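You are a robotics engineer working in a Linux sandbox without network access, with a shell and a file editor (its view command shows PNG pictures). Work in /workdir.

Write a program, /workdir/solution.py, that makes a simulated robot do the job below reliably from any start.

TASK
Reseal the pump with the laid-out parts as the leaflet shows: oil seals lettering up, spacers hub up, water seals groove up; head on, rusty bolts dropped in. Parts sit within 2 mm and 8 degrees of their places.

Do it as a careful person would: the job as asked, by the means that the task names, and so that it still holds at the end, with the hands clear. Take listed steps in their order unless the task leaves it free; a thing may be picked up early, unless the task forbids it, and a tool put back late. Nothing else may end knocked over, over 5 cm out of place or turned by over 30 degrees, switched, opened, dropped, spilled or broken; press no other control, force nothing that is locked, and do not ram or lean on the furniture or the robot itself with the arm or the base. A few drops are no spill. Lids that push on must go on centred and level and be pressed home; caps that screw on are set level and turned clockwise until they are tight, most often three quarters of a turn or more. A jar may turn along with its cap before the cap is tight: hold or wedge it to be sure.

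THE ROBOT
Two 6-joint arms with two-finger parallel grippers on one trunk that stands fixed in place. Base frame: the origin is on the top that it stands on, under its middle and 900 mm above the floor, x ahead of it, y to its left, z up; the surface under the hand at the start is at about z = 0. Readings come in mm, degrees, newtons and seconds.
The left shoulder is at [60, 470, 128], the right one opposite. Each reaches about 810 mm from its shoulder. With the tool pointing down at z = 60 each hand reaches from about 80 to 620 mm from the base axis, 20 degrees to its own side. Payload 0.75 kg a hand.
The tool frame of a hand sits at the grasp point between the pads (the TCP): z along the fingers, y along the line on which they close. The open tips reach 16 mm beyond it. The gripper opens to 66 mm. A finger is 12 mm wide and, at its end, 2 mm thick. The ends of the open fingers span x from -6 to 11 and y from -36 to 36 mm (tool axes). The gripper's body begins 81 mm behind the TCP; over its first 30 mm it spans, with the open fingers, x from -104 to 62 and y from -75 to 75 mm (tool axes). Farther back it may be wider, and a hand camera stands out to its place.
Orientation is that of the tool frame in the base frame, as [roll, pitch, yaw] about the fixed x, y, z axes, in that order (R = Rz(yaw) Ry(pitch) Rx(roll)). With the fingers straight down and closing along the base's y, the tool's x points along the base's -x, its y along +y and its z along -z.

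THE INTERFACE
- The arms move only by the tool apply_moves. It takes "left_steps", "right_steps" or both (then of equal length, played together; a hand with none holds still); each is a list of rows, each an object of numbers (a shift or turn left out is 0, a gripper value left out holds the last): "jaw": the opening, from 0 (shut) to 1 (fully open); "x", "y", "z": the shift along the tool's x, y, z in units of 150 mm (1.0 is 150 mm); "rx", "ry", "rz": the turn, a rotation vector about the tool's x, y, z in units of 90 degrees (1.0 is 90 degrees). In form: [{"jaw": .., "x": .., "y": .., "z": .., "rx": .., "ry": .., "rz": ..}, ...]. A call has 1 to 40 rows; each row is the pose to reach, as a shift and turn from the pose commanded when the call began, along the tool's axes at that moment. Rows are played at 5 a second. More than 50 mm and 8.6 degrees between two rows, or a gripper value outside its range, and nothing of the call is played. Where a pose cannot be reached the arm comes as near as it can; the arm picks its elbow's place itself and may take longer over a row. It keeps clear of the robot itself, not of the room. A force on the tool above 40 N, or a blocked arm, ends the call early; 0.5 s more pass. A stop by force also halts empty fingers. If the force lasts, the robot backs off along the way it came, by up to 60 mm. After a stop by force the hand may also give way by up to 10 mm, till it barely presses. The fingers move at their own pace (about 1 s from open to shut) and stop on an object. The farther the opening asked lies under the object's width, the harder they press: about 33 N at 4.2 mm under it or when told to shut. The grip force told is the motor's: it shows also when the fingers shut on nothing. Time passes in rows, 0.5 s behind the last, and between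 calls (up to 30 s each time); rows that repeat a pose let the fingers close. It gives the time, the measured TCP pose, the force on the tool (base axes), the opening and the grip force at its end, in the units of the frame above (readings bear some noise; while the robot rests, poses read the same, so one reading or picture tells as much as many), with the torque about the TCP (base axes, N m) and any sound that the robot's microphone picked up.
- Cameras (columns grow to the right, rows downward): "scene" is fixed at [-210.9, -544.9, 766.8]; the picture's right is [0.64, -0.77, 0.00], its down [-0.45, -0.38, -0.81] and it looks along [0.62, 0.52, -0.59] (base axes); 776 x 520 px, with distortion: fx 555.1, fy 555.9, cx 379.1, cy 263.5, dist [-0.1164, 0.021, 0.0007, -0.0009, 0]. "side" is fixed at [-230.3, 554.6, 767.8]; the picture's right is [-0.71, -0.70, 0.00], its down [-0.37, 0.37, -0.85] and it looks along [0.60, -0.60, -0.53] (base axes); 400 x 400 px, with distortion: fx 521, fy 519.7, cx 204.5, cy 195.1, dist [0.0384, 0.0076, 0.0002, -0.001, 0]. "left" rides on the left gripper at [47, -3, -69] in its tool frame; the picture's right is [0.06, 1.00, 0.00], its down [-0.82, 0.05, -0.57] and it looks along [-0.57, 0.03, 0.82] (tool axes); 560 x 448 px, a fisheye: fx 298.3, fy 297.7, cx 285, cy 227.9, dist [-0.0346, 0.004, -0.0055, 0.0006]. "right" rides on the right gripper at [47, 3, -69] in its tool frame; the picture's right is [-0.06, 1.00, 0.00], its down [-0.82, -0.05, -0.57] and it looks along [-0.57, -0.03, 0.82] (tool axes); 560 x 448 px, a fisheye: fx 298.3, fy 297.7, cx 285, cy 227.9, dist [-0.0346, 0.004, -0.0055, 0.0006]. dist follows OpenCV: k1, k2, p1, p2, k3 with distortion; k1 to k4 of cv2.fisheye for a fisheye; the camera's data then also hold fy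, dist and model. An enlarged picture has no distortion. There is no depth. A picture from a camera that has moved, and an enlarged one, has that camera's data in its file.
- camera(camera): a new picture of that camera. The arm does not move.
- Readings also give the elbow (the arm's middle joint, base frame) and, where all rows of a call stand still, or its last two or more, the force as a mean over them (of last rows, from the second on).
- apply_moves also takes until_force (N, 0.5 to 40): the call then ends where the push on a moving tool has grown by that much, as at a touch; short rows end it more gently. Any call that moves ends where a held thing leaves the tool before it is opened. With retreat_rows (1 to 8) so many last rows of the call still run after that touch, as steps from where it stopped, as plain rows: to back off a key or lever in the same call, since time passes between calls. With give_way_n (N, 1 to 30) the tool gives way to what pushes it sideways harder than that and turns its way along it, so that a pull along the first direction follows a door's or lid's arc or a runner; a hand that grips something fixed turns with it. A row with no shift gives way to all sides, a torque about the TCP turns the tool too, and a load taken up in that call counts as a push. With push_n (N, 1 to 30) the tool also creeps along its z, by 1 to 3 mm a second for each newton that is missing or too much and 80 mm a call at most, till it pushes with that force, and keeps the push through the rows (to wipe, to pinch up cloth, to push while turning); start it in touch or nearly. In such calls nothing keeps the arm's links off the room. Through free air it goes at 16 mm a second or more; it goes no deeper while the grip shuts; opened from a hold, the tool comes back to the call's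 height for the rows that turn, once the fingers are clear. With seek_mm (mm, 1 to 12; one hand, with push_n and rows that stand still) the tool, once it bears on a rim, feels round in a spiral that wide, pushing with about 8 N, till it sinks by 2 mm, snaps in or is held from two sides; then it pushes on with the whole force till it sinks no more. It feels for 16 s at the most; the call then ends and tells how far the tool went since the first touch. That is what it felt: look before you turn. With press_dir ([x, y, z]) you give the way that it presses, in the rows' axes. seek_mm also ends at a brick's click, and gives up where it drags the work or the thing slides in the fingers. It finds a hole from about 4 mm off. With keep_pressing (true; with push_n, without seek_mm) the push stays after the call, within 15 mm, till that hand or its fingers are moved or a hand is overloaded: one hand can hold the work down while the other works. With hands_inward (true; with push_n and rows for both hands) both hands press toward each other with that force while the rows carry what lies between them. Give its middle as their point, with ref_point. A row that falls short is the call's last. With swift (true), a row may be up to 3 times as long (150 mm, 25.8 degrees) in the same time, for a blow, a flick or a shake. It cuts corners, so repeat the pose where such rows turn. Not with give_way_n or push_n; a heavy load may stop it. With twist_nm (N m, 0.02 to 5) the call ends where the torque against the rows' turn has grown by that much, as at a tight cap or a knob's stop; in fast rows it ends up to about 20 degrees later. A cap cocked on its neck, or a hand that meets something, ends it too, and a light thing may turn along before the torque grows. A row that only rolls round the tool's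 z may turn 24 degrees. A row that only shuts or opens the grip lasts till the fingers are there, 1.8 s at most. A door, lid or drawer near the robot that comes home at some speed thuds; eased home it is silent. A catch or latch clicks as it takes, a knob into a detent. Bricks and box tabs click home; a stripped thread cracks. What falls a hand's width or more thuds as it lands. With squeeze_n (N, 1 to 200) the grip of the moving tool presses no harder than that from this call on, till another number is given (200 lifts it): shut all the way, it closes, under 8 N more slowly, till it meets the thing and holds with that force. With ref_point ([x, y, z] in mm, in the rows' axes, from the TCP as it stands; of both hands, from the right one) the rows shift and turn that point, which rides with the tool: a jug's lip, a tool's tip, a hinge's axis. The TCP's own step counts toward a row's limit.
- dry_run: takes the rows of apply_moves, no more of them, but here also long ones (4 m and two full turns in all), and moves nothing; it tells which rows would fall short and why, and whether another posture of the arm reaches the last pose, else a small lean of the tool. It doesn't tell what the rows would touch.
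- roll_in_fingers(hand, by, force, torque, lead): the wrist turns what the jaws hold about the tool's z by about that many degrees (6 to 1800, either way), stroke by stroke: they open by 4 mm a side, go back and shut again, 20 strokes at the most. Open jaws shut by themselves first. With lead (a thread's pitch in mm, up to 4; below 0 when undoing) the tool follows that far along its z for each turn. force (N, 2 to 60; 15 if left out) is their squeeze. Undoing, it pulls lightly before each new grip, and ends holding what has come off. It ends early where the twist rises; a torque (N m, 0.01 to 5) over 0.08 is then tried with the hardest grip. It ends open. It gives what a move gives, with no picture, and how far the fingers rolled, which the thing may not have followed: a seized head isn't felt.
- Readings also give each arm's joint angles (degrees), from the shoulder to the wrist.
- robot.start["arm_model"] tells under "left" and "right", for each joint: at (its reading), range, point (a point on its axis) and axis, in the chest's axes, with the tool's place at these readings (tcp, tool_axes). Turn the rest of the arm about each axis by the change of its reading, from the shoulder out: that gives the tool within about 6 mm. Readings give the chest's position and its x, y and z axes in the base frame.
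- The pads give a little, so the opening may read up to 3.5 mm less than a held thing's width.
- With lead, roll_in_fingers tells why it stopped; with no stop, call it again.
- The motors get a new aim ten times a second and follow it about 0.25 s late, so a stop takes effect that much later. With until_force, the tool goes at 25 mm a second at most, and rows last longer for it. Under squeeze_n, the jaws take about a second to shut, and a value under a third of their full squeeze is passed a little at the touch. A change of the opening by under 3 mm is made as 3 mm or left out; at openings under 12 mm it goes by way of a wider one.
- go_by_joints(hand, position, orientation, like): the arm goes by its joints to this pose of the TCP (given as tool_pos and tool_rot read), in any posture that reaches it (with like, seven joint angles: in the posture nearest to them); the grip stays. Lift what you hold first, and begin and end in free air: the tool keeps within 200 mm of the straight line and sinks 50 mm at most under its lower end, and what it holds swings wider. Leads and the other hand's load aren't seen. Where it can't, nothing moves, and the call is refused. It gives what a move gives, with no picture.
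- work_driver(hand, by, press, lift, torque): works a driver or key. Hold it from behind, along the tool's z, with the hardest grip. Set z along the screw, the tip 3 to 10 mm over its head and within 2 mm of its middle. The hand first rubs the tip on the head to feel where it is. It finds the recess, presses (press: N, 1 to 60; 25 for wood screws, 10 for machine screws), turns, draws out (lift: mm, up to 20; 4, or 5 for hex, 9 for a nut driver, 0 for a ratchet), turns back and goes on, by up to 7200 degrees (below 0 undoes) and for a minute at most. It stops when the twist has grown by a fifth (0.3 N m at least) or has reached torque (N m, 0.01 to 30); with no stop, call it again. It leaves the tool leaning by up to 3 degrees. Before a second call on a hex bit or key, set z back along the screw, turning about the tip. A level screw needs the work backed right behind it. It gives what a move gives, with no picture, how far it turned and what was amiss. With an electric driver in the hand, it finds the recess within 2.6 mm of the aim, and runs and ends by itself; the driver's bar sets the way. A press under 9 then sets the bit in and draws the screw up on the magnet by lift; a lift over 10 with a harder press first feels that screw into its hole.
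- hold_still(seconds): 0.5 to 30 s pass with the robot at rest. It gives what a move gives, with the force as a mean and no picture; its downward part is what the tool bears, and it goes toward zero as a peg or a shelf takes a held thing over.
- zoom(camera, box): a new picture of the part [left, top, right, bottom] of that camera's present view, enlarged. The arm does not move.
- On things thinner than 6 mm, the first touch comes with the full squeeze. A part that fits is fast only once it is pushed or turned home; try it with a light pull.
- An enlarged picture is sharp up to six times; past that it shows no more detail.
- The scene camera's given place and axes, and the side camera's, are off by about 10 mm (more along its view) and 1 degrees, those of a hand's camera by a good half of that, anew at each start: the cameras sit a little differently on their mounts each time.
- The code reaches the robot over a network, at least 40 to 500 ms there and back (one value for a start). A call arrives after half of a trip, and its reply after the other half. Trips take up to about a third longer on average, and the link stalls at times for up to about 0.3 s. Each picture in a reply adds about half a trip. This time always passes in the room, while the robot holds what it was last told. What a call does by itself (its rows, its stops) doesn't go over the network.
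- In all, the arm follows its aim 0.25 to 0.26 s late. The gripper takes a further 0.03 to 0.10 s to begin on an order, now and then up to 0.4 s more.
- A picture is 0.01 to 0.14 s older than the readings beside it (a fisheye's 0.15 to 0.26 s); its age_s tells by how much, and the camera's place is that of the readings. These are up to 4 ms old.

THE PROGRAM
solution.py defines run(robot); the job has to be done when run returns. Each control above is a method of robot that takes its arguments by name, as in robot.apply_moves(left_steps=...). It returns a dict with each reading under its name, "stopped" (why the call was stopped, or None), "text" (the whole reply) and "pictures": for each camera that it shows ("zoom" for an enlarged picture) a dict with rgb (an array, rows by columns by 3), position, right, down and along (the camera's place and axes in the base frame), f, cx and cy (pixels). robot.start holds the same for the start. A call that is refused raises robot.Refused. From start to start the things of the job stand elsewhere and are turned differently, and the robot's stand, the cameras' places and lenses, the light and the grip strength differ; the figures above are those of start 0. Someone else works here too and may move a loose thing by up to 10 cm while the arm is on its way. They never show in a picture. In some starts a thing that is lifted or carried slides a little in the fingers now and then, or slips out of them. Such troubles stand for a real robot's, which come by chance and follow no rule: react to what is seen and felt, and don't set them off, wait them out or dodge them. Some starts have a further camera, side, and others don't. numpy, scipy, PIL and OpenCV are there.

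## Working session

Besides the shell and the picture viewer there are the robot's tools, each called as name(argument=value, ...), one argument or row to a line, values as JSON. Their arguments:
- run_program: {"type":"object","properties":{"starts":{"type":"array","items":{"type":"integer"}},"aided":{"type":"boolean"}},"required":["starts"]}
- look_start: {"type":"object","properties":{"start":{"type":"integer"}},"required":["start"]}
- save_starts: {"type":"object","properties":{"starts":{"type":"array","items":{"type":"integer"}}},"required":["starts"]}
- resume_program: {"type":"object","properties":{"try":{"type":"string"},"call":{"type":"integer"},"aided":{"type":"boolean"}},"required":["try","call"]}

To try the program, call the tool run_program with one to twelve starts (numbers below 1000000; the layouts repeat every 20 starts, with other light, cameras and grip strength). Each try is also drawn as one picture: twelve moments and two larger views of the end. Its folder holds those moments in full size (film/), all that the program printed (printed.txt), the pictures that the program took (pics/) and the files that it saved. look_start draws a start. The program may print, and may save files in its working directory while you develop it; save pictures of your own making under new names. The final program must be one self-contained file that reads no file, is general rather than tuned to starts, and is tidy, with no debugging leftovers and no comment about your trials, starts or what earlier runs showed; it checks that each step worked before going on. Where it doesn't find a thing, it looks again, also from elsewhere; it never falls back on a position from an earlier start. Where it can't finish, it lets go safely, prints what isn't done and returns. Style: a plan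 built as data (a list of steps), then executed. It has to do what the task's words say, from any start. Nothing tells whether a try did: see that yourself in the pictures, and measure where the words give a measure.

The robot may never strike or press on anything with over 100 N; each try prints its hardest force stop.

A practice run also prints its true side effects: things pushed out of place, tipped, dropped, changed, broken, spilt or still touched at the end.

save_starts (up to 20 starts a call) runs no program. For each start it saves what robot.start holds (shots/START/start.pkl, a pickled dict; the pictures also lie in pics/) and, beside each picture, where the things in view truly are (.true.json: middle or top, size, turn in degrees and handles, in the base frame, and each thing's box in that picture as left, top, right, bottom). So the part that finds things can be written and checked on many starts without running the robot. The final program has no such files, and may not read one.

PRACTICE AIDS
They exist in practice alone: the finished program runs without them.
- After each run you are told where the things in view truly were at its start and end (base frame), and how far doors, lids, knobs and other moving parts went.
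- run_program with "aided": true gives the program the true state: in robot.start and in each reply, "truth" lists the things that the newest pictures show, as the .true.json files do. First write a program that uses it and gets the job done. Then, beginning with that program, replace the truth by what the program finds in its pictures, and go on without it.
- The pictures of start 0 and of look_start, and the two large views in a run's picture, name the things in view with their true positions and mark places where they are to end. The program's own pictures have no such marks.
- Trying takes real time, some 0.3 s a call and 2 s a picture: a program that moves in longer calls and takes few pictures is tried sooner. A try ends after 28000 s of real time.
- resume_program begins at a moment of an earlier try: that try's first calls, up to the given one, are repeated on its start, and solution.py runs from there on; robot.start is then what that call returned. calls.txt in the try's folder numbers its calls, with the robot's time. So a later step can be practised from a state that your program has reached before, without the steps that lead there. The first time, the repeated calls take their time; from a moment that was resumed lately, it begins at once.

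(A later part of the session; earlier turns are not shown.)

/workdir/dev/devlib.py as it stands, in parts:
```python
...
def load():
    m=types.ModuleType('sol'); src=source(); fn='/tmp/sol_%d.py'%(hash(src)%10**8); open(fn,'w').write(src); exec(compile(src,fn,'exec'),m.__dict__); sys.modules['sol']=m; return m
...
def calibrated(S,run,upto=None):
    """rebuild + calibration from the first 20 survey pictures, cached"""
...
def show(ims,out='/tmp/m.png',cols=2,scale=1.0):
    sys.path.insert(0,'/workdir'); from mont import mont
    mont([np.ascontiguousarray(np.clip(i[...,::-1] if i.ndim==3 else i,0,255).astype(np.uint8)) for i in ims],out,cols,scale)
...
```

```bash
cd /workdir; cat dev/exp1.py dev/exp2.py dev/pics.py; cat runs/012_start0/out.txt | head -150
```

```text
import sys; sys.path.insert(0,'/workdir/dev')
from devlib import *
S=load()
from sol import vec,UP,Pose,attitude,pose_at,unit,norm
PAD=vec(2.8,0,16)
def see_ring(r,a,shape,guess,reach=6):
    p=a.zoom([guess+2*UP],15+reach)
    d,sc=S.best_shift(p,S.ring_outline(shape,Pose(guess,np.eye(3)),p),guess,reach,3,yellow=shape=='spacer')
    f=S.Fit([p],lambda x,p:S.ring_outline(shape,S.tilted(x),p),np.r_[guess+d,0,0],[2,2,.1,2,2],yellow=float(shape=='spacer'))
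    r.say('ring',f.x,round(sc,2),round(f.share,2),f.deviation); return f.x[:3]
def in_hand(r,a,shape,h,rough=False):
    p=a.zoom([a.true_pose()(h.p)],17)
    T=p.tool
    m=lambda x,p:S.ring_outline(shape,T@Pose(x[:3],h.rot@S.turn((x[3],x[4],0))),p)
    f=S.Fit([p],m,np.r_[h.p,0,0],[1.5,1,1,3,3],reaches=(20,14,8,5,3),yellow=float(shape=='spacer'))
    r.say('in hand',f.x,round(f.share,2),f.deviation,'jaw',a.jaw); return Pose(f.x[:3],h.rot@S.turn((f.x[3],f.x[4],0))),p
def pick(r,a,shape,guess,squeeze,yaw=-90,lean=0):
    rot=attitude(yaw,lean); d=unit(PAD-a.mount.p)
    a.travel(pose_at(guess,PAD+d*22,rot),125,jaw=36)
    c=see_ring(r,a,shape,guess)
    w=2*S.TUBES[shape][0][0]; z=4.2 if shape=='spacer' else 0
    a.follow([(a.above(pose_at(c+z*UP,PAD,rot),10),20,True)],jaw=w+9); r.say('above',a.lacking(PAD,c+z*UP)[1])
    a.align(PAD,c+z*UP,1.0); r.say('aligned',a.lacking(PAD,c+z*UP)[1])
    a.lower(PAD,z or -1.5); r.say('down',a.true_pose()(PAD)-c,a.reading[a.hand+'_ft_force'])
    a.grip(0,squeeze_n=squeeze); r.say('gripped',a.true_pose()(PAD)-c,a.jaw,a.reading[a.hand+'_gripper_force'])
    h=a.true_pose().inv()@Pose(c,np.eye(3)); h.p[1]=0; r.say('expect',h.p)
    a.move(a.true_pose().shifted(25*UP))
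    return in_hand(r,a,shape,h)[0]
def try_on(r,a,shape,h,top,off):
    rot=S.swing((attitude(-90,0)@h.rot)[:,2],UP)@attitude(-90,0)
    a.travel(pose_at(top+22*UP,h.p,rot),120)
    p=a.zoom([top],14)
    g=S.Fit([p],lambda x,p:S.plunger_outline(x,p),top,[1,1,0.3],reaches=(20,12,6,4,3),least=0.03); r.say('plunger',g.x,g.share); top=g.x
    a.follow([(a.above(pose_at(top+off,h.p,rot),4),8,True)])
    n=r.n; ok=a.align(h.p,top+off,0.25); r.say('align',ok,r.n-n,a.lacking(h.p,top+off)[1],'bias',a.bias)
    a.zoom([top],17)
    a.lower(h.p,top[2]-3,1.5); r.say('OFF',off,'now',a.true_pose()(h.p)-top,a.reading[a.hand+'_ft_force'])
    a.zoom([top],17)
    a.lower(h.p,top[2]+22,8)
    h2=in_hand(r,a,shape,h)[0]
    return h2,top
def run(robot):
    r=Proxy(robot); arms=[S.Arm(r,h) for h in S.HANDS]; L,R=arms
    loadcal(S,arms,'/workdir/runs/006_start0/cal.pkl'); savecal(arms,'cal.pkl')
    L.take_command(); S.park(R)
    pump=vec(390,207.8,81.2); top=pump+S.PLUNGERS[0]
    for shape,guess,sq in (('oil seal',(355,96,0),10),('spacer',(289,26,0),15),('water seal',(491,49,0),2)):
        r.say('=====',shape); guess=vec(*guess)
        h=pick(r,L,shape,guess,sq,lean=-10*(shape=='water seal'))
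        if shape=='water seal': guess=vec(400,60,0)
        for off in ((0,0,0),(0.6,0,0),(-0.6,0,0),(0,0.6,0),(0,-0.6,0),(1.1,0,0),(-1.1,0,0),(0,1.1,0),(0,-1.1,0)):
            h2,_=try_on(r,L,shape,h,top,vec(*off))
            moved=S.angle_between(h2.rot[:,2],h.rot[:,2])>3 or norm(h2.p-h.p)>0.8
            r.say('RESULT',shape,off,'moved' if moved else 'ok'); h=h2
            last=off==(0,-1.1,0)
            if moved or last:
                rot=attitude(-90,0); L.travel(pose_at(guess+5*UP,h.p,rot),125); L.lower(h.p,0); L.grip(36,squeeze_n=200); L.move(L.true_pose().shifted(20*UP))
                if not last: h=pick(r,L,shape,guess,sq)
import sys; sys.path.insert(0,'/workdir/dev')
from exp1 import *
def pick(r,a,shape,guess,squeeze,yaw=-90,lean=0):
    rot=attitude(yaw,lean); d=unit(PAD-a.mount.p)
    a.travel(pose_at(guess,PAD+d*22,rot),125,jaw=36)
    c=see_ring(r,a,shape,guess)
    w=2*S.TUBES[shape][0][0]; z=4.2 if shape=='spacer' else 0
    a.follow([(a.above(pose_at(c+z*UP,PAD,rot),10),20,True)],jaw=w+9)
    a.align(PAD,c+z*UP,1.0)
    a.lower(PAD,z or -1.5); r.say('down',a.true_pose()(PAD)-c)
    if shape=='water seal':
        want=squeeze; ask=want
        for i in range(5):
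            a.grip(ask,squeeze_n=200); r.say('jaw',ask,a.jaw,a.reading['left_gripper_force'])
            if abs(a.jaw-want)<0.25: break
            a.grip(want+4)
    else: a.grip(0,squeeze_n=squeeze)
    r.say('gripped',a.true_pose()(PAD)-c,a.jaw,a.reading[a.hand+'_gripper_force'])
    h=a.true_pose().inv()@Pose(c,np.eye(3)); h.p[1]=0; r.say('expect',h.p)
    a.move(a.true_pose().shifted(25*UP))
    return in_hand(r,a,shape,h)[0]
def hook(r,a,shape,h,top,off,T=22):
    level=S.swing((attitude(-90,0)@h.rot)[:,2],UP)@attitude(-90,0); low=vec(0,-1,0)
    at=lambda c,z,t: pose_at(top+off+c*low+z*UP,h.p,S.turn(np.cross(UP,low)*t)@level)
    a.travel(at(2,9,T),112)
    p=a.zoom([top],17)
    a.align(h.p,at(2,2.2,T)(h.p),0.7,4); r.say('aligned',a.lacking(h.p,at(2,2.2,T)(h.p))[1])
    a.move(at(2,2.2,T),at(-1.2,-.3,T),at(-1.2,-1.8,T/2),at(-.8,-4,2),at(0,-7,0),pace=1.5)
    e=a.true_pose()(h.p)-top
    a.zoom([top],17)
    a.move(at(0,20,0),pace=6)
    h2=in_hand(r,a,shape,h)[0]
    r.say('RESULT',shape,off,'end',e,'tilt',round(S.angle_between(h2.rot[:,2],h.rot[:,2]),1),'slid',h2.p-h.p)
    return h2
def run(robot):
    r=Proxy(robot); arms=[S.Arm(r,h) for h in S.HANDS]; L,R=arms
    loadcal(S,arms,'/workdir/runs/006_start0/cal.pkl'); savecal(arms,'cal.pkl')
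    L.take_command(); S.park(R)
    pump=vec(390.25,207.4,81.2); top=pump+S.PLUNGERS[0]
    for shape,guess,sq in (('oil seal',(355,96,0),12),('spacer',(289,25,0),15),('water seal',(491,50,0),20.0)):
        r.say('=====',shape); guess=vec(*guess)
        h=pick(r,L,shape,guess,sq,lean=-5*(shape=='water seal'))
        if shape=='water seal': guess=vec(400,60,0)
        offs=((0,0,0),(1,0,0),(-1,0,0),(0,1,0),(0,-1,0),(0,0,1),(0,0,-1),(0,0,0))
        for i,off in enumerate(offs):
            h2=hook(r,L,shape,h,top,vec(*off))
            moved=S.angle_between(h2.rot[:,2],-S.vec(0,0,1))>12 or norm(h2.p-h.p)>1.5; h=h2
            last=i==len(offs)-1
            if moved or last:
                rot=attitude(-90,0); L.travel(pose_at(guess+5*UP,h.p,rot),125); L.lower(h.p,0); L.grip(36,squeeze_n=200); L.move(L.true_pose().shifted(20*UP))
                if not last: h=pick(r,L,shape,guess,sq)
import sys; sys.path.insert(0,'/workdir/dev')
from devlib import *
import cv2
run=sys.argv[1]; L=readlog(run); sel=sys.argv[2] if len(sys.argv)>2 else '0-9999'
cols=int(sys.argv[3]) if len(sys.argv)>3 else 5; sc=float(sys.argv[4]) if len(sys.argv)>4 else 0.6
ns=[]
for s in sel.split(','):
    a=s.split('-'); ns+=range(int(a[0]),min(int(a[-1])+1,len(L)))
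ims=[]
for n in ns:
    if L[n][2].get('pictures') and n:
        im=gam(list(dec(L[n][2])['pictures'].values())[0]['rgb']).copy()
        im=cv2.copyMakeBorder(im,0,max(0,560-im.shape[0]),0,max(0,560-im.shape[1]),0)[:560,:560].copy()
        cv2.putText(im,str(n),(8,34),0,1.2,(0,80,255),3); ims.append(im)
show(ims,'/tmp/m.png',cols,sc)
[2] ===== oil seal
[4] ring [354.76  95.66  -0.01   3.07  -1.53] 0.8 0.55 [0.06 0.08 0.1  0.58 0.65]
[11] down [ 0.01  0.37 -0.76]
[12] gripped [ 0.21  0.26 -0.46] 19.4 9.1
[12] expect [ 2.54  0.   15.54]
[14] in hand [ 2.08  0.44 14.65 -9.9  -1.65] 0.48 [0.22 0.06 0.33 0.65 0.75] jaw 19.4
[19] aligned [0.   7.95 0.   0.22 0.32 0.  ]
[23] in hand [ 2.    0.46 14.83 -0.08  0.02] 0.46 [0.19 0.05 0.3  0.55 0.66] jaw 19.4
[23] RESULT oil seal [0. 0. 0.] end [ 0.12  0.73 -0.88] tilt 0.1 slid [-0.08  0.02  0.19]
[25] aligned [ 0.    6.71  0.   -0.57  0.06  0.  ]
[29] in hand [ 2.09  0.45 14.85  1.07  0.1 ] 0.47 [0.21 0.06 0.34 0.57 0.65] jaw 19.4
[29] RESULT oil seal [1. 0. 0.] end [-0.2   0.41 -1.26] tilt 1.1 slid [ 0.09 -0.01  0.02]
[32] aligned [0.   5.92 0.   0.59 0.28 0.  ]
[36] in hand [ 2.09  0.46 14.88  0.13  0.06] 0.46 [0.21 0.06 0.33 0.59 0.72] jaw 19.4
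[36] RESULT oil seal [-1.  0.  0.] end [-0.02  0.33 -0.63] tilt 0.1 slid [-0.    0.01  0.03]
[38] aligned [ 0.    6.84  0.    0.11 -0.03  0.  ]
[42] in hand [ 2.1   0.45 14.89  0.08 -0.15] 0.44 [0.22 0.05 0.34 0.6  0.7 ] jaw 19.4
[42] RESULT oil seal [0. 1. 0.] end [-0.09  0.59 -1.65] tilt 0.2 slid [ 0.01 -0.01  0.02]
[48] aligned [ 0.    6.35  0.   -0.31 -1.68  0.  ]
[52] in hand [ 2.13  0.46 14.85  0.02  0.22] 0.46 [0.2  0.05 0.31 0.58 0.7 ] jaw 19.4
[52] RESULT oil seal [ 0. -1.  0.] end [ 0.19 -0.99 -0.21] tilt 0.2 slid [ 0.04  0.01 -0.04]
[57] aligned [ 0.    5.46  0.    0.12 -0.24  0.  ]
[61] in hand [ 2.16  0.45 14.83  0.05  0.01] 0.47 [0.2  0.06 0.31 0.56 0.71] jaw 19.4
[61] RESULT oil seal [0. 0. 1.] end [ 0.17  0.71 -1.43] tilt 0.1 slid [ 0.02 -0.02 -0.02]
[63] aligned [ 0.    6.79  0.    0.08 -0.59  0.  ]
[67] in hand [ 2.15  0.45 14.87 -0.07 -0.09] 0.49 [0.21 0.05 0.33 0.57 0.68] jaw 19.4
[67] RESULT oil seal [ 0.  0. -1.] end [ 0.2   0.75 -1.7 ] tilt 0.1 slid [-0.01  0.01  0.04]
[71] aligned [ 0.    6.71  0.   -0.31 -0.1   0.  ]
[75] in hand [ 2.14  0.46 14.9  -0.04 -0.23] 0.48 [0.2  0.05 0.32 0.57 0.64] jaw 19.4
[75] RESULT oil seal [0. 0. 0.] end [-0.02  0.73 -1.62] tilt 0.2 slid [-0.01  0.01  0.03]
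[79] ===== spacer
[81] ring [289.42  23.62  -0.02  -0.91   0.23] 0.84 0.6 [0.04 0.07 0.09 0.29 0.38]
[84] down [ 1.09 -0.62  5.04]
[85] gripped [ 1.46 -1.46  4.73] 17.7 12.6
[85] expect [ 4.3   0.   20.72]
[87] in hand [ 4.    0.65 20.96 -1.02  0.21] 0.69 [0.09 0.03 0.16 0.23 0.28] jaw 17.7
[89] aligned [ 0.    4.44  0.    0.48 -0.05  0.  ]
[93] in hand [ 3.99  0.66 20.9  -0.1  -0.02] 0.68 [0.09 0.03 0.15 0.21 0.27] jaw 17.7
[93] RESULT spacer [0. 0. 0.] end [-0.19 -0.44 -5.47] tilt 0.1 slid [-0.    0.01 -0.07]
[97] aligned [ 0.    2.28  0.   -0.33 -0.08  0.  ]
[101] in hand [ 3.99  0.65 20.86 -0.24 -0.01] 0.67 [0.09 0.04 0.16 0.22 0.29] jaw 17.7
[101] RESULT spacer [1. 0. 0.] end [ 0.18 -0.1  -6.29] tilt 0.2 slid [-0.   -0.01 -0.04]
[104] aligned [ 0.    4.17  0.    0.01 -0.07  0.  ]
[108] in hand [ 3.87  0.66 20.91 -0.9  -0.03] 0.68 [0.09 0.04 0.16 0.21 0.28] jaw 17.7
[108] RESULT spacer [-1.  0.  0.] end [-0.3   0.05 -6.93] tilt 0.9 slid [-0.12  0.    0.04]
[112] aligned [0.   3.62 0.   0.51 0.21 0.  ]
[116] in hand [ 3.72  0.66 20.86 -1.38  0.04] 0.69 [0.09 0.04 0.16 0.23 0.29] jaw 17.7
[116] RESULT spacer [0. 1. 0.] end [ 0.78 -0.03 -6.12] tilt 1.4 slid [-0.15  0.   -0.04]
[119] aligned [0.   4.28 0.   0.05 0.42 0.  ]
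[123] in hand [ 3.77  0.65 20.78  0.03  0.06] 0.69 [0.08 0.03 0.15 0.22 0.29] jaw 17.7
[123] RESULT spacer [ 0. -1.  0.] end [-0.16 -0.95 -7.07] tilt 0.1 slid [ 0.05 -0.02 -0.08]
[129] aligned [ 0.    4.63  0.    0.82 -0.9   0.  ]
[133] in hand [ 3.7   0.65 20.79 -0.55  0.  ] 0.69 [0.08 0.04 0.15 0.23 0.3 ] jaw 17.7
[133] RESULT spacer [0. 0. 1.] end [-0.21  0.4  -6.1 ] tilt 0.6 slid [-0.07  0.    0.01]
[136] aligned [ 0.    4.88  0.   -0.15  0.32  0.  ]
[140] in hand [ 3.7   0.64 20.79 -0.09  0.01] 0.69 [0.08 0.03 0.15 0.25 0.3 ] jaw 17.7
[140] RESULT spacer [ 0.  0. -1.] end [-0.46  0.02 -6.58] tilt 0.1 slid [-0.   -0.01 -0.  ]
[144] aligned [ 0.    6.1   0.   -0.38 -0.33  0.  ]
[148] in hand [ 3.47  0.68 20.92 -1.51 -0.15] 0.66 [0.09 0.04 0.16 0.26 0.31] jaw 17.7
[148] RESULT spacer [0. 0. 0.] end [ 0.63  0.1  -6.77] tilt 1.5 slid [-0.23  0.04  0.12]
[152] ===== water seal
[154] ring [491.15  50.53   0.    -0.2   -0.52] 0.74 0.4 [0.07 0.11 0.1  0.53 0.73]
[158] down [ 0.08  0.62 -0.4 ]
[159] jaw 20.0 19.9 0.9
[159] gripped [-0.25  0.83 -0.19] 19.9 0.9
[159] expect [ 1.96  0.   15.89]
[161] in hand [ 1.45  0.35 16.14 -0.82  2.27] 0.33 [0.38 0.08 0.57 0.75 0.8 ] jaw 19.9
[165] aligned [ 0.    1.34  0.   -0.11 -0.58  0.  ]
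[169] in hand [ 0.53  0.46 16.07 -1.08 -2.58] 0.38 [0.31 0.11 0.49 0.54 0.75] jaw 20.6
[169] RESULT water seal [0. 0. 0.] end [-0.04  0.14 -3.47] tilt 2.8 slid [-0.92  0.11 -0.08]
[171] aligned [ 0.    6.76  0.    0.05 -0.42  0.  ]
[175] in hand [ 0.41  0.56 15.57 -5.62 -0.93] 0.28 [0.35 0.1  0.48 0.91 0.82] jaw 20.6
[175] RESULT water seal [1. 0. 0.] end [ 1.53  0.33 -2.57] tilt 5.7 slid [-0.12  0.09 -0.49]
[178] aligned [ 0.    4.12  0.    0.63 -0.17  0.  ]
[182] in hand [ 0.22  0.44 15.71  0.11  1.95] 0.26 [0.36 0.12 0.52 0.98 1.03] jaw 20.6
[182] RESULT water seal [-1.  0.  0.] end [ 0.15  0.59 -5.54] tilt 2.0 slid [-0.2  -0.12  0.13]
[184] aligned [ 0.    5.9   0.   -0.5  -0.46  0.  ]
[188] in hand [-0.04  0.68 14.71 -4.75 -0.12] 0.26 [0.33 0.08 0.42 1.04 0.87] jaw 20.6
[188] RESULT water seal [0. 1. 0.] end [-0.2   1.01 -4.  ] tilt 4.8 slid [-0.26  0.24 -1.  ]
[192] aligned [ 0.    4.    0.   -0.11 -0.32  0.  ]
[196] in hand [-0.48  0.79 13.88 -3.08  0.55] 0.44 [0.21 0.06 0.32 0.77 0.6 ] jaw 20.6
[196] RESULT water seal [ 0. -1.  0.] end [ 0.69  0.08 -2.42] tilt 3.1 slid [-0.44  0.11 -0.83]
[199] aligned [ 0.    3.22  0.    0.06 -0.44  0.  ]
[203] in hand [-0.44  0.78 13.85  0.73  0.32] 0.47 [0.23 0.06 0.34 0.72 0.54] jaw 20.6
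[203] RESULT water seal [0. 0. 1.] end [ 0.51 -0.24 -4.16] tilt 0.8 slid [ 0.04 -0.01 -0.03]
[205] aligned [ 0.    6.17  0.    0.43 -0.26  0.  ]
[209] in hand [-0.5   0.77 13.85  0.94 -0.51] 0.4 [0.24 0.06 0.36 0.8  0.65] jaw 20.6
[209] RESULT water seal [ 0.  0. -1.] end [ 0.27 -0.32 -5.66] tilt 1.1 slid [-0.06 -0.01 -0.  ]
[212] aligned [ 0.    3.77  0.   -0.53 -0.25  0.  ]
[216] in hand [-0.7   0.75 14.06  0.57 -0.77] 0.52 [0.24 0.06 0.35 0.53 0.57] jaw 20.6
[216] RESULT water seal [0. 0. 0.] end [ 0.17 -0.11 -6.35] tilt 1.0 slid [-0.2  -0.01  0.21]
```

```bash
cd /workdir; python dev/pics.py 012_start0 4,14,17,21,27,34,91,99,167,173,180,214 4 0.7
```

```text
(no output)
```

View /tmp/m.png

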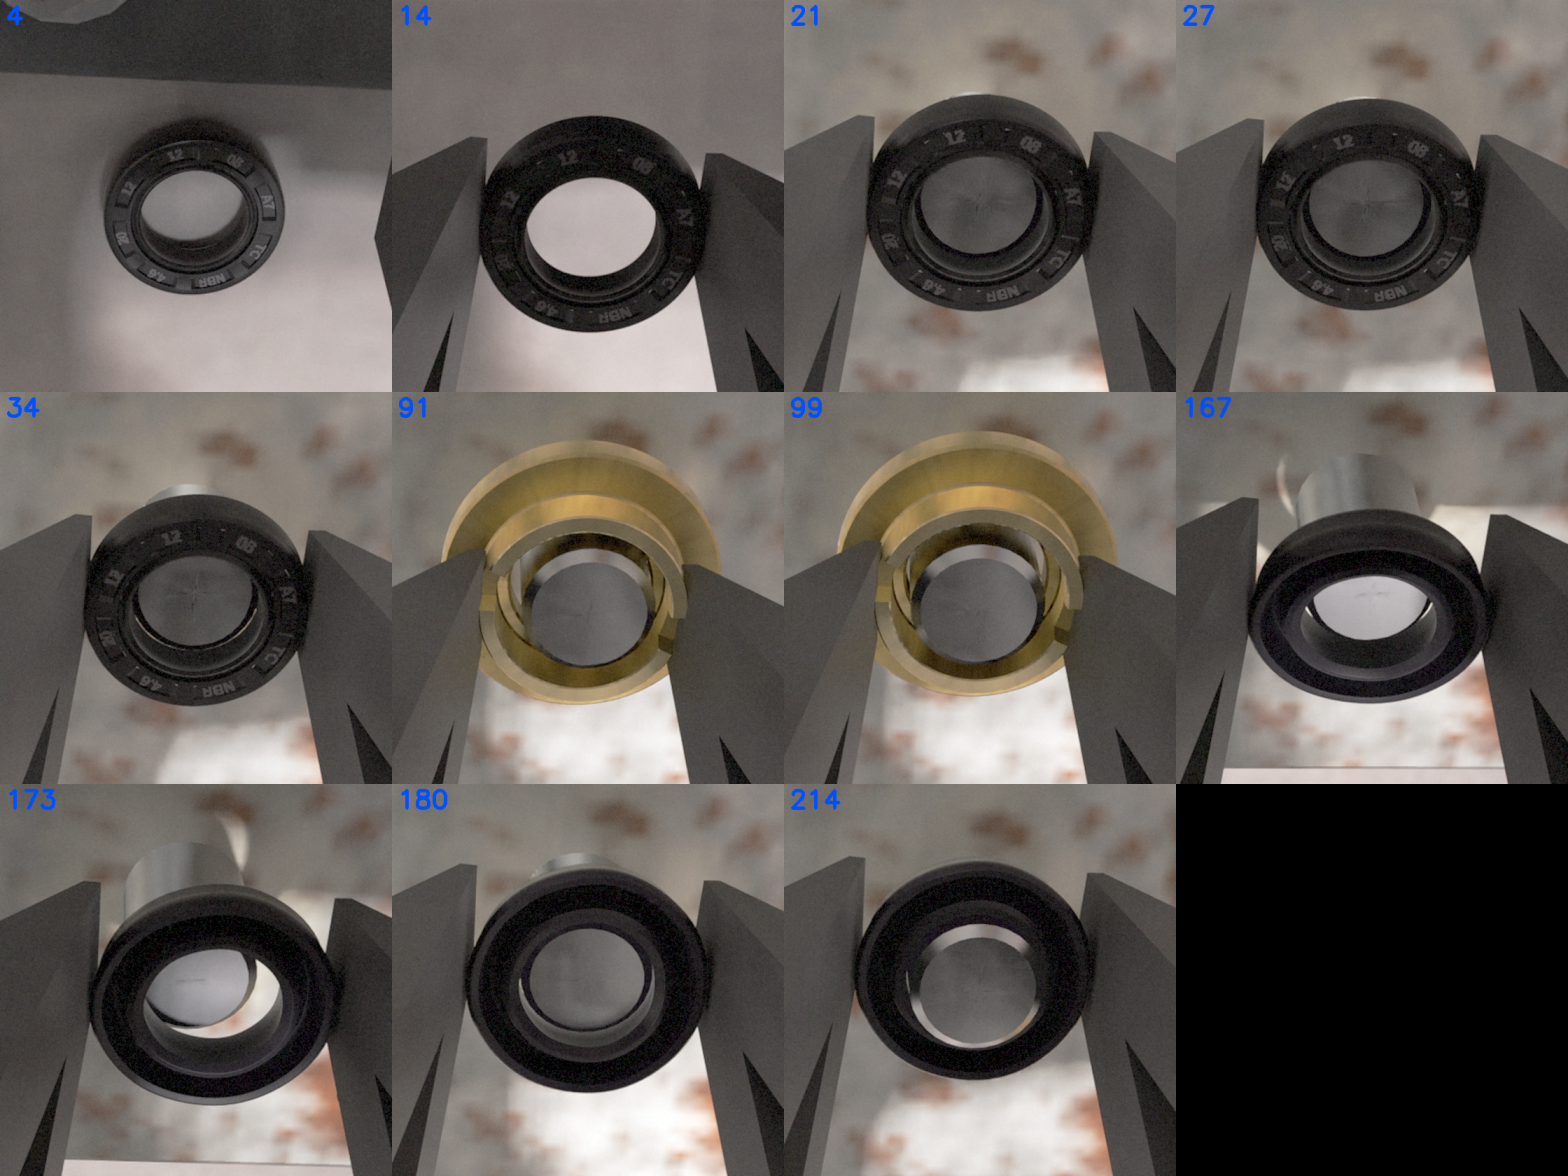

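```bash
cd /workdir; cat runs/011_start0/out.txt | grep -E "=====|OFF|in hand|RESULT" | head -70; cat > /tmp/v.py <<'E'
import sys; sys.path.insert(0,'/workdir/dev')
from devlib import *
import cv2
S=load(); L,arms,P=calibrated(S,'012_start0'); D={p.n:p for p in P}
ims=[]
for n in (4,14,154,161):
    im=D[n].rgb.astype(np.float32); im=cv2.GaussianBlur(im,(0,0),0.8)
    im=255*np.clip(im/90,0,1)**0.5
    ims.append(cv2.resize(im[100:500,80:480],None,fx=2,fy=2,interpolation=cv2.INTER_CUBIC))
show(ims,cols=2)
E
python /tmp/v.py
```

```text
[2] ===== oil seal
[10] in hand [ 1.61  0.66 16.98  1.27  0.35] 0.48 [0.19 0.06 0.31 0.58 0.63] jaw 19.6
[29] OFF [0. 0. 0.] now [ 1.75 -0.02 -0.05] [-1.7, 1.5, 3.9]
[32] in hand [ 1.46  0.72 17.17 -0.73 -0.3 ] 0.65 [0.2  0.06 0.31 0.54 0.59] jaw 19.6
[32] RESULT oil seal (0, 0, 0) ok
[51] OFF [0.6 0.  0. ] now [ 1.66 -0.8  -0.61] [-3.9, 3.2, 1.1]
[54] in hand [ 1.29  0.71 17.53 -0.18  0.03] 0.6 [0.19 0.05 0.3  0.57 0.53] jaw 19.6
[54] RESULT oil seal (0.6, 0, 0) ok
[73] OFF [-0.6  0.   0. ] now [-0.61  0.48 -1.47] [-8.3, 7.6, -0.5]
[76] in hand [ 1.23  0.72 17.58 -0.54 -0.02] 0.52 [0.2  0.05 0.31 0.6  0.58] jaw 19.6
[76] RESULT oil seal (-0.6, 0, 0) ok
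[81] OFF [0.  0.6 0. ] now [-0.36  1.02 -1.58] [-4.4, 4.4, 5.4]
[84] in hand [ 1.28  0.71 17.5   0.16  0.02] 0.54 [0.2  0.06 0.32 0.59 0.63] jaw 19.6
[84] RESULT oil seal (0, 0.6, 0) ok
[90] OFF [ 0.  -0.6  0. ] now [ 0.16 -0.87 -1.98] [-3.0, 2.3, 2.8]
[93] in hand [ 1.25  0.71 17.54 -0.14  0.09] 0.61 [0.2  0.05 0.31 0.57 0.58] jaw 19.6
[93] RESULT oil seal (0, -0.6, 0) ok
[111] OFF [1.1 0.  0. ] now [ 1.93 -1.06 -0.88] [0.2, -1.9, 4.8]
[114] in hand [ 1.21  0.72 17.61 -0.2   0.13] 0.54 [0.2  0.06 0.32 0.62 0.55] jaw 19.6
[114] RESULT oil seal (1.1, 0, 0) ok
[133] OFF [-1.1  0.   0. ] now [-0.29 -0.43 -2.06] [-5.2, 3.9, 3.4]
[136] in hand [ 1.24  0.71 17.51 -0.15 -0.15] 0.55 [0.19 0.05 0.3  0.56 0.57] jaw 19.6
[136] RESULT oil seal (-1.1, 0, 0) ok
[155] OFF [0.  1.1 0. ] now [ 0.6   1.05 -1.52] [-8.6, 8.9, 0.2]
[158] in hand [ 1.24  0.71 17.53 -0.19  0.35] 0.53 [0.2  0.05 0.31 0.61 0.58] jaw 19.4
[158] RESULT oil seal (0, 1.1, 0) ok
[167] OFF [ 0.  -1.1  0. ] now [ 0.71 -1.58 -1.27] [-4.2, 2.4, 3.5]
[170] in hand [ 1.24  0.71 17.53  0.1  -0.2 ] 0.55 [0.2  0.05 0.32 0.58 0.57] jaw 19.4
[170] RESULT oil seal (0, -1.1, 0) ok
[174] ===== spacer
[182] in hand [ 4.67  0.65 22.15 -1.12 -0.75] 0.64 [0.1  0.04 0.17 0.24 0.3 ] jaw 17.7
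[189] OFF [0. 0. 0.] now [ 0.13 -0.34 -2.43] [-3.3, 4.1, 0.0]
[192] in hand [ 4.58  0.65 22.35 -0.25  0.02] 0.69 [0.08 0.03 0.15 0.2  0.27] jaw 17.7
[192] RESULT spacer (0, 0, 0) ok
[198] OFF [0.6 0.  0. ] now [ 1.08 -0.58 -0.75] [0.2, 0.5, 3.8]
[201] in hand [ 4.61  0.65 22.27  0.01  0.03] 0.7 [0.09 0.03 0.16 0.2  0.27] jaw 17.7
[201] RESULT spacer (0.6, 0, 0) ok
[212] OFF [-0.6  0.   0. ] now [-0.53 -0.48 -0.77] [1.2, -0.6, 4.4]
[215] in hand [ 4.6   0.66 22.29  0.01 -0.07] 0.7 [0.09 0.03 0.16 0.2  0.27] jaw 17.7
[215] RESULT spacer (-0.6, 0, 0) ok
[222] OFF [0.  0.6 0. ] now [ 0.72  1.84 -1.72] [-7.1, 7.2, 2.5]
[225] in hand [ 5.02  0.34 21.7   2.57  1.83] 0.34 [0.16 0.06 0.28 0.47 0.49] jaw 17.7
[225] RESULT spacer (0, 0.6, 0) moved
[238] in hand [ 3.12  0.41 20.84  0.52 -1.06] 0.21 [0.21 0.07 0.34 0.66 0.58] jaw 17.7
[244] OFF [ 0.  -0.6  0. ] now [ 0.96 -0.39 -1.47] [-4.4, 4.7, 2.0]
[247] in hand [ 2.46  0.65 22.1  -1.19 -0.27] 0.27 [0.17 0.06 0.3  0.49 0.6 ] jaw 17.7
[247] RESULT spacer (0, -0.6, 0) moved
[258] in hand [ 3.18  0.62 21.92 -1.02  0.22] 0.67 [0.09 0.03 0.16 0.23 0.3 ] jaw 17.7
[267] OFF [1.1 0.  0. ] now [ 0.16  0.06 -2.99] [-2.0, 1.6, 1.5]
[270] in hand [ 3.16  0.6  21.92 -0.33  0.09] 0.71 [0.09 0.03 0.16 0.2  0.28] jaw 17.7
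[270] RESULT spacer (1.1, 0, 0) ok
[282] OFF [-1.1  0.   0. ] now [-0.18 -0.14 -4.31] [-6.6, 7.3, -1.2]
[285] in hand [ 3.15  0.61 21.94 -0.03 -0.06] 0.69 [0.09 0.03 0.16 0.2  0.28] jaw 17.7
[285] RESULT spacer (-1.1, 0, 0) ok
[304] OFF [0.  1.1 0. ] now [ 1.69  0.73 -0.51] [1.6, -1.0, 6.4]
[307] in hand [ 3.06  0.58 21.86 -0.91  0.29] 0.69 [0.09 0.03 0.16 0.21 0.28] jaw 17.7
[307] RESULT spacer (0, 1.1, 0) ok
[324] OFF [ 0.  -1.1  0. ] now [ 0.68 -1.76 -1.24] [-1.2, 0.3, 3.7]
[327] in hand [ 3.1   0.57 21.81  0.18  0.08] 0.7 [0.08 0.03 0.15 0.2  0.28] jaw 17.7
[327] RESULT spacer (0, -1.1, 0) ok
[331] ===== water seal
[339] in hand [ 3.46 -0.03 15.72 -1.72 -0.  ] 0.25 [0.28 0.09 0.47 0.6  0.74] jaw 18.2
[349] OFF [0. 0. 0.] now [-0.18 -0.39  0.57] [-2.3, 2.4, 5.2]
[352] in hand [ 3.11 -0.01 15.16 -0.57 -2.3 ] 0.26 [0.39 0.13 0.62 0.83 0.75] jaw 18.2
[352] RESULT water seal (0, 0, 0) ok
[366] OFF [0.6 0.  0. ] now [ 2.18 -0.24 -0.77] [-4.2, 4.0, 4.5]
[369] in hand [ 2.68  0.09 15.   -2.93 -2.05] 0.31 [0.38 0.09 0.59 0.74 0.62] jaw 18.2
[369] RESULT water seal (0.6, 0, 0) moved
[381] in hand [ 2.6   0.27 15.33 -3.03 -0.13] 0.3 [0.3  0.1  0.45 0.81 0.78] jaw 19.2
[386] OFF [-0.6  0.   0. ] now [-0.88 -0.42 -1.24] [-4.7, 3.7, 3.9]
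```

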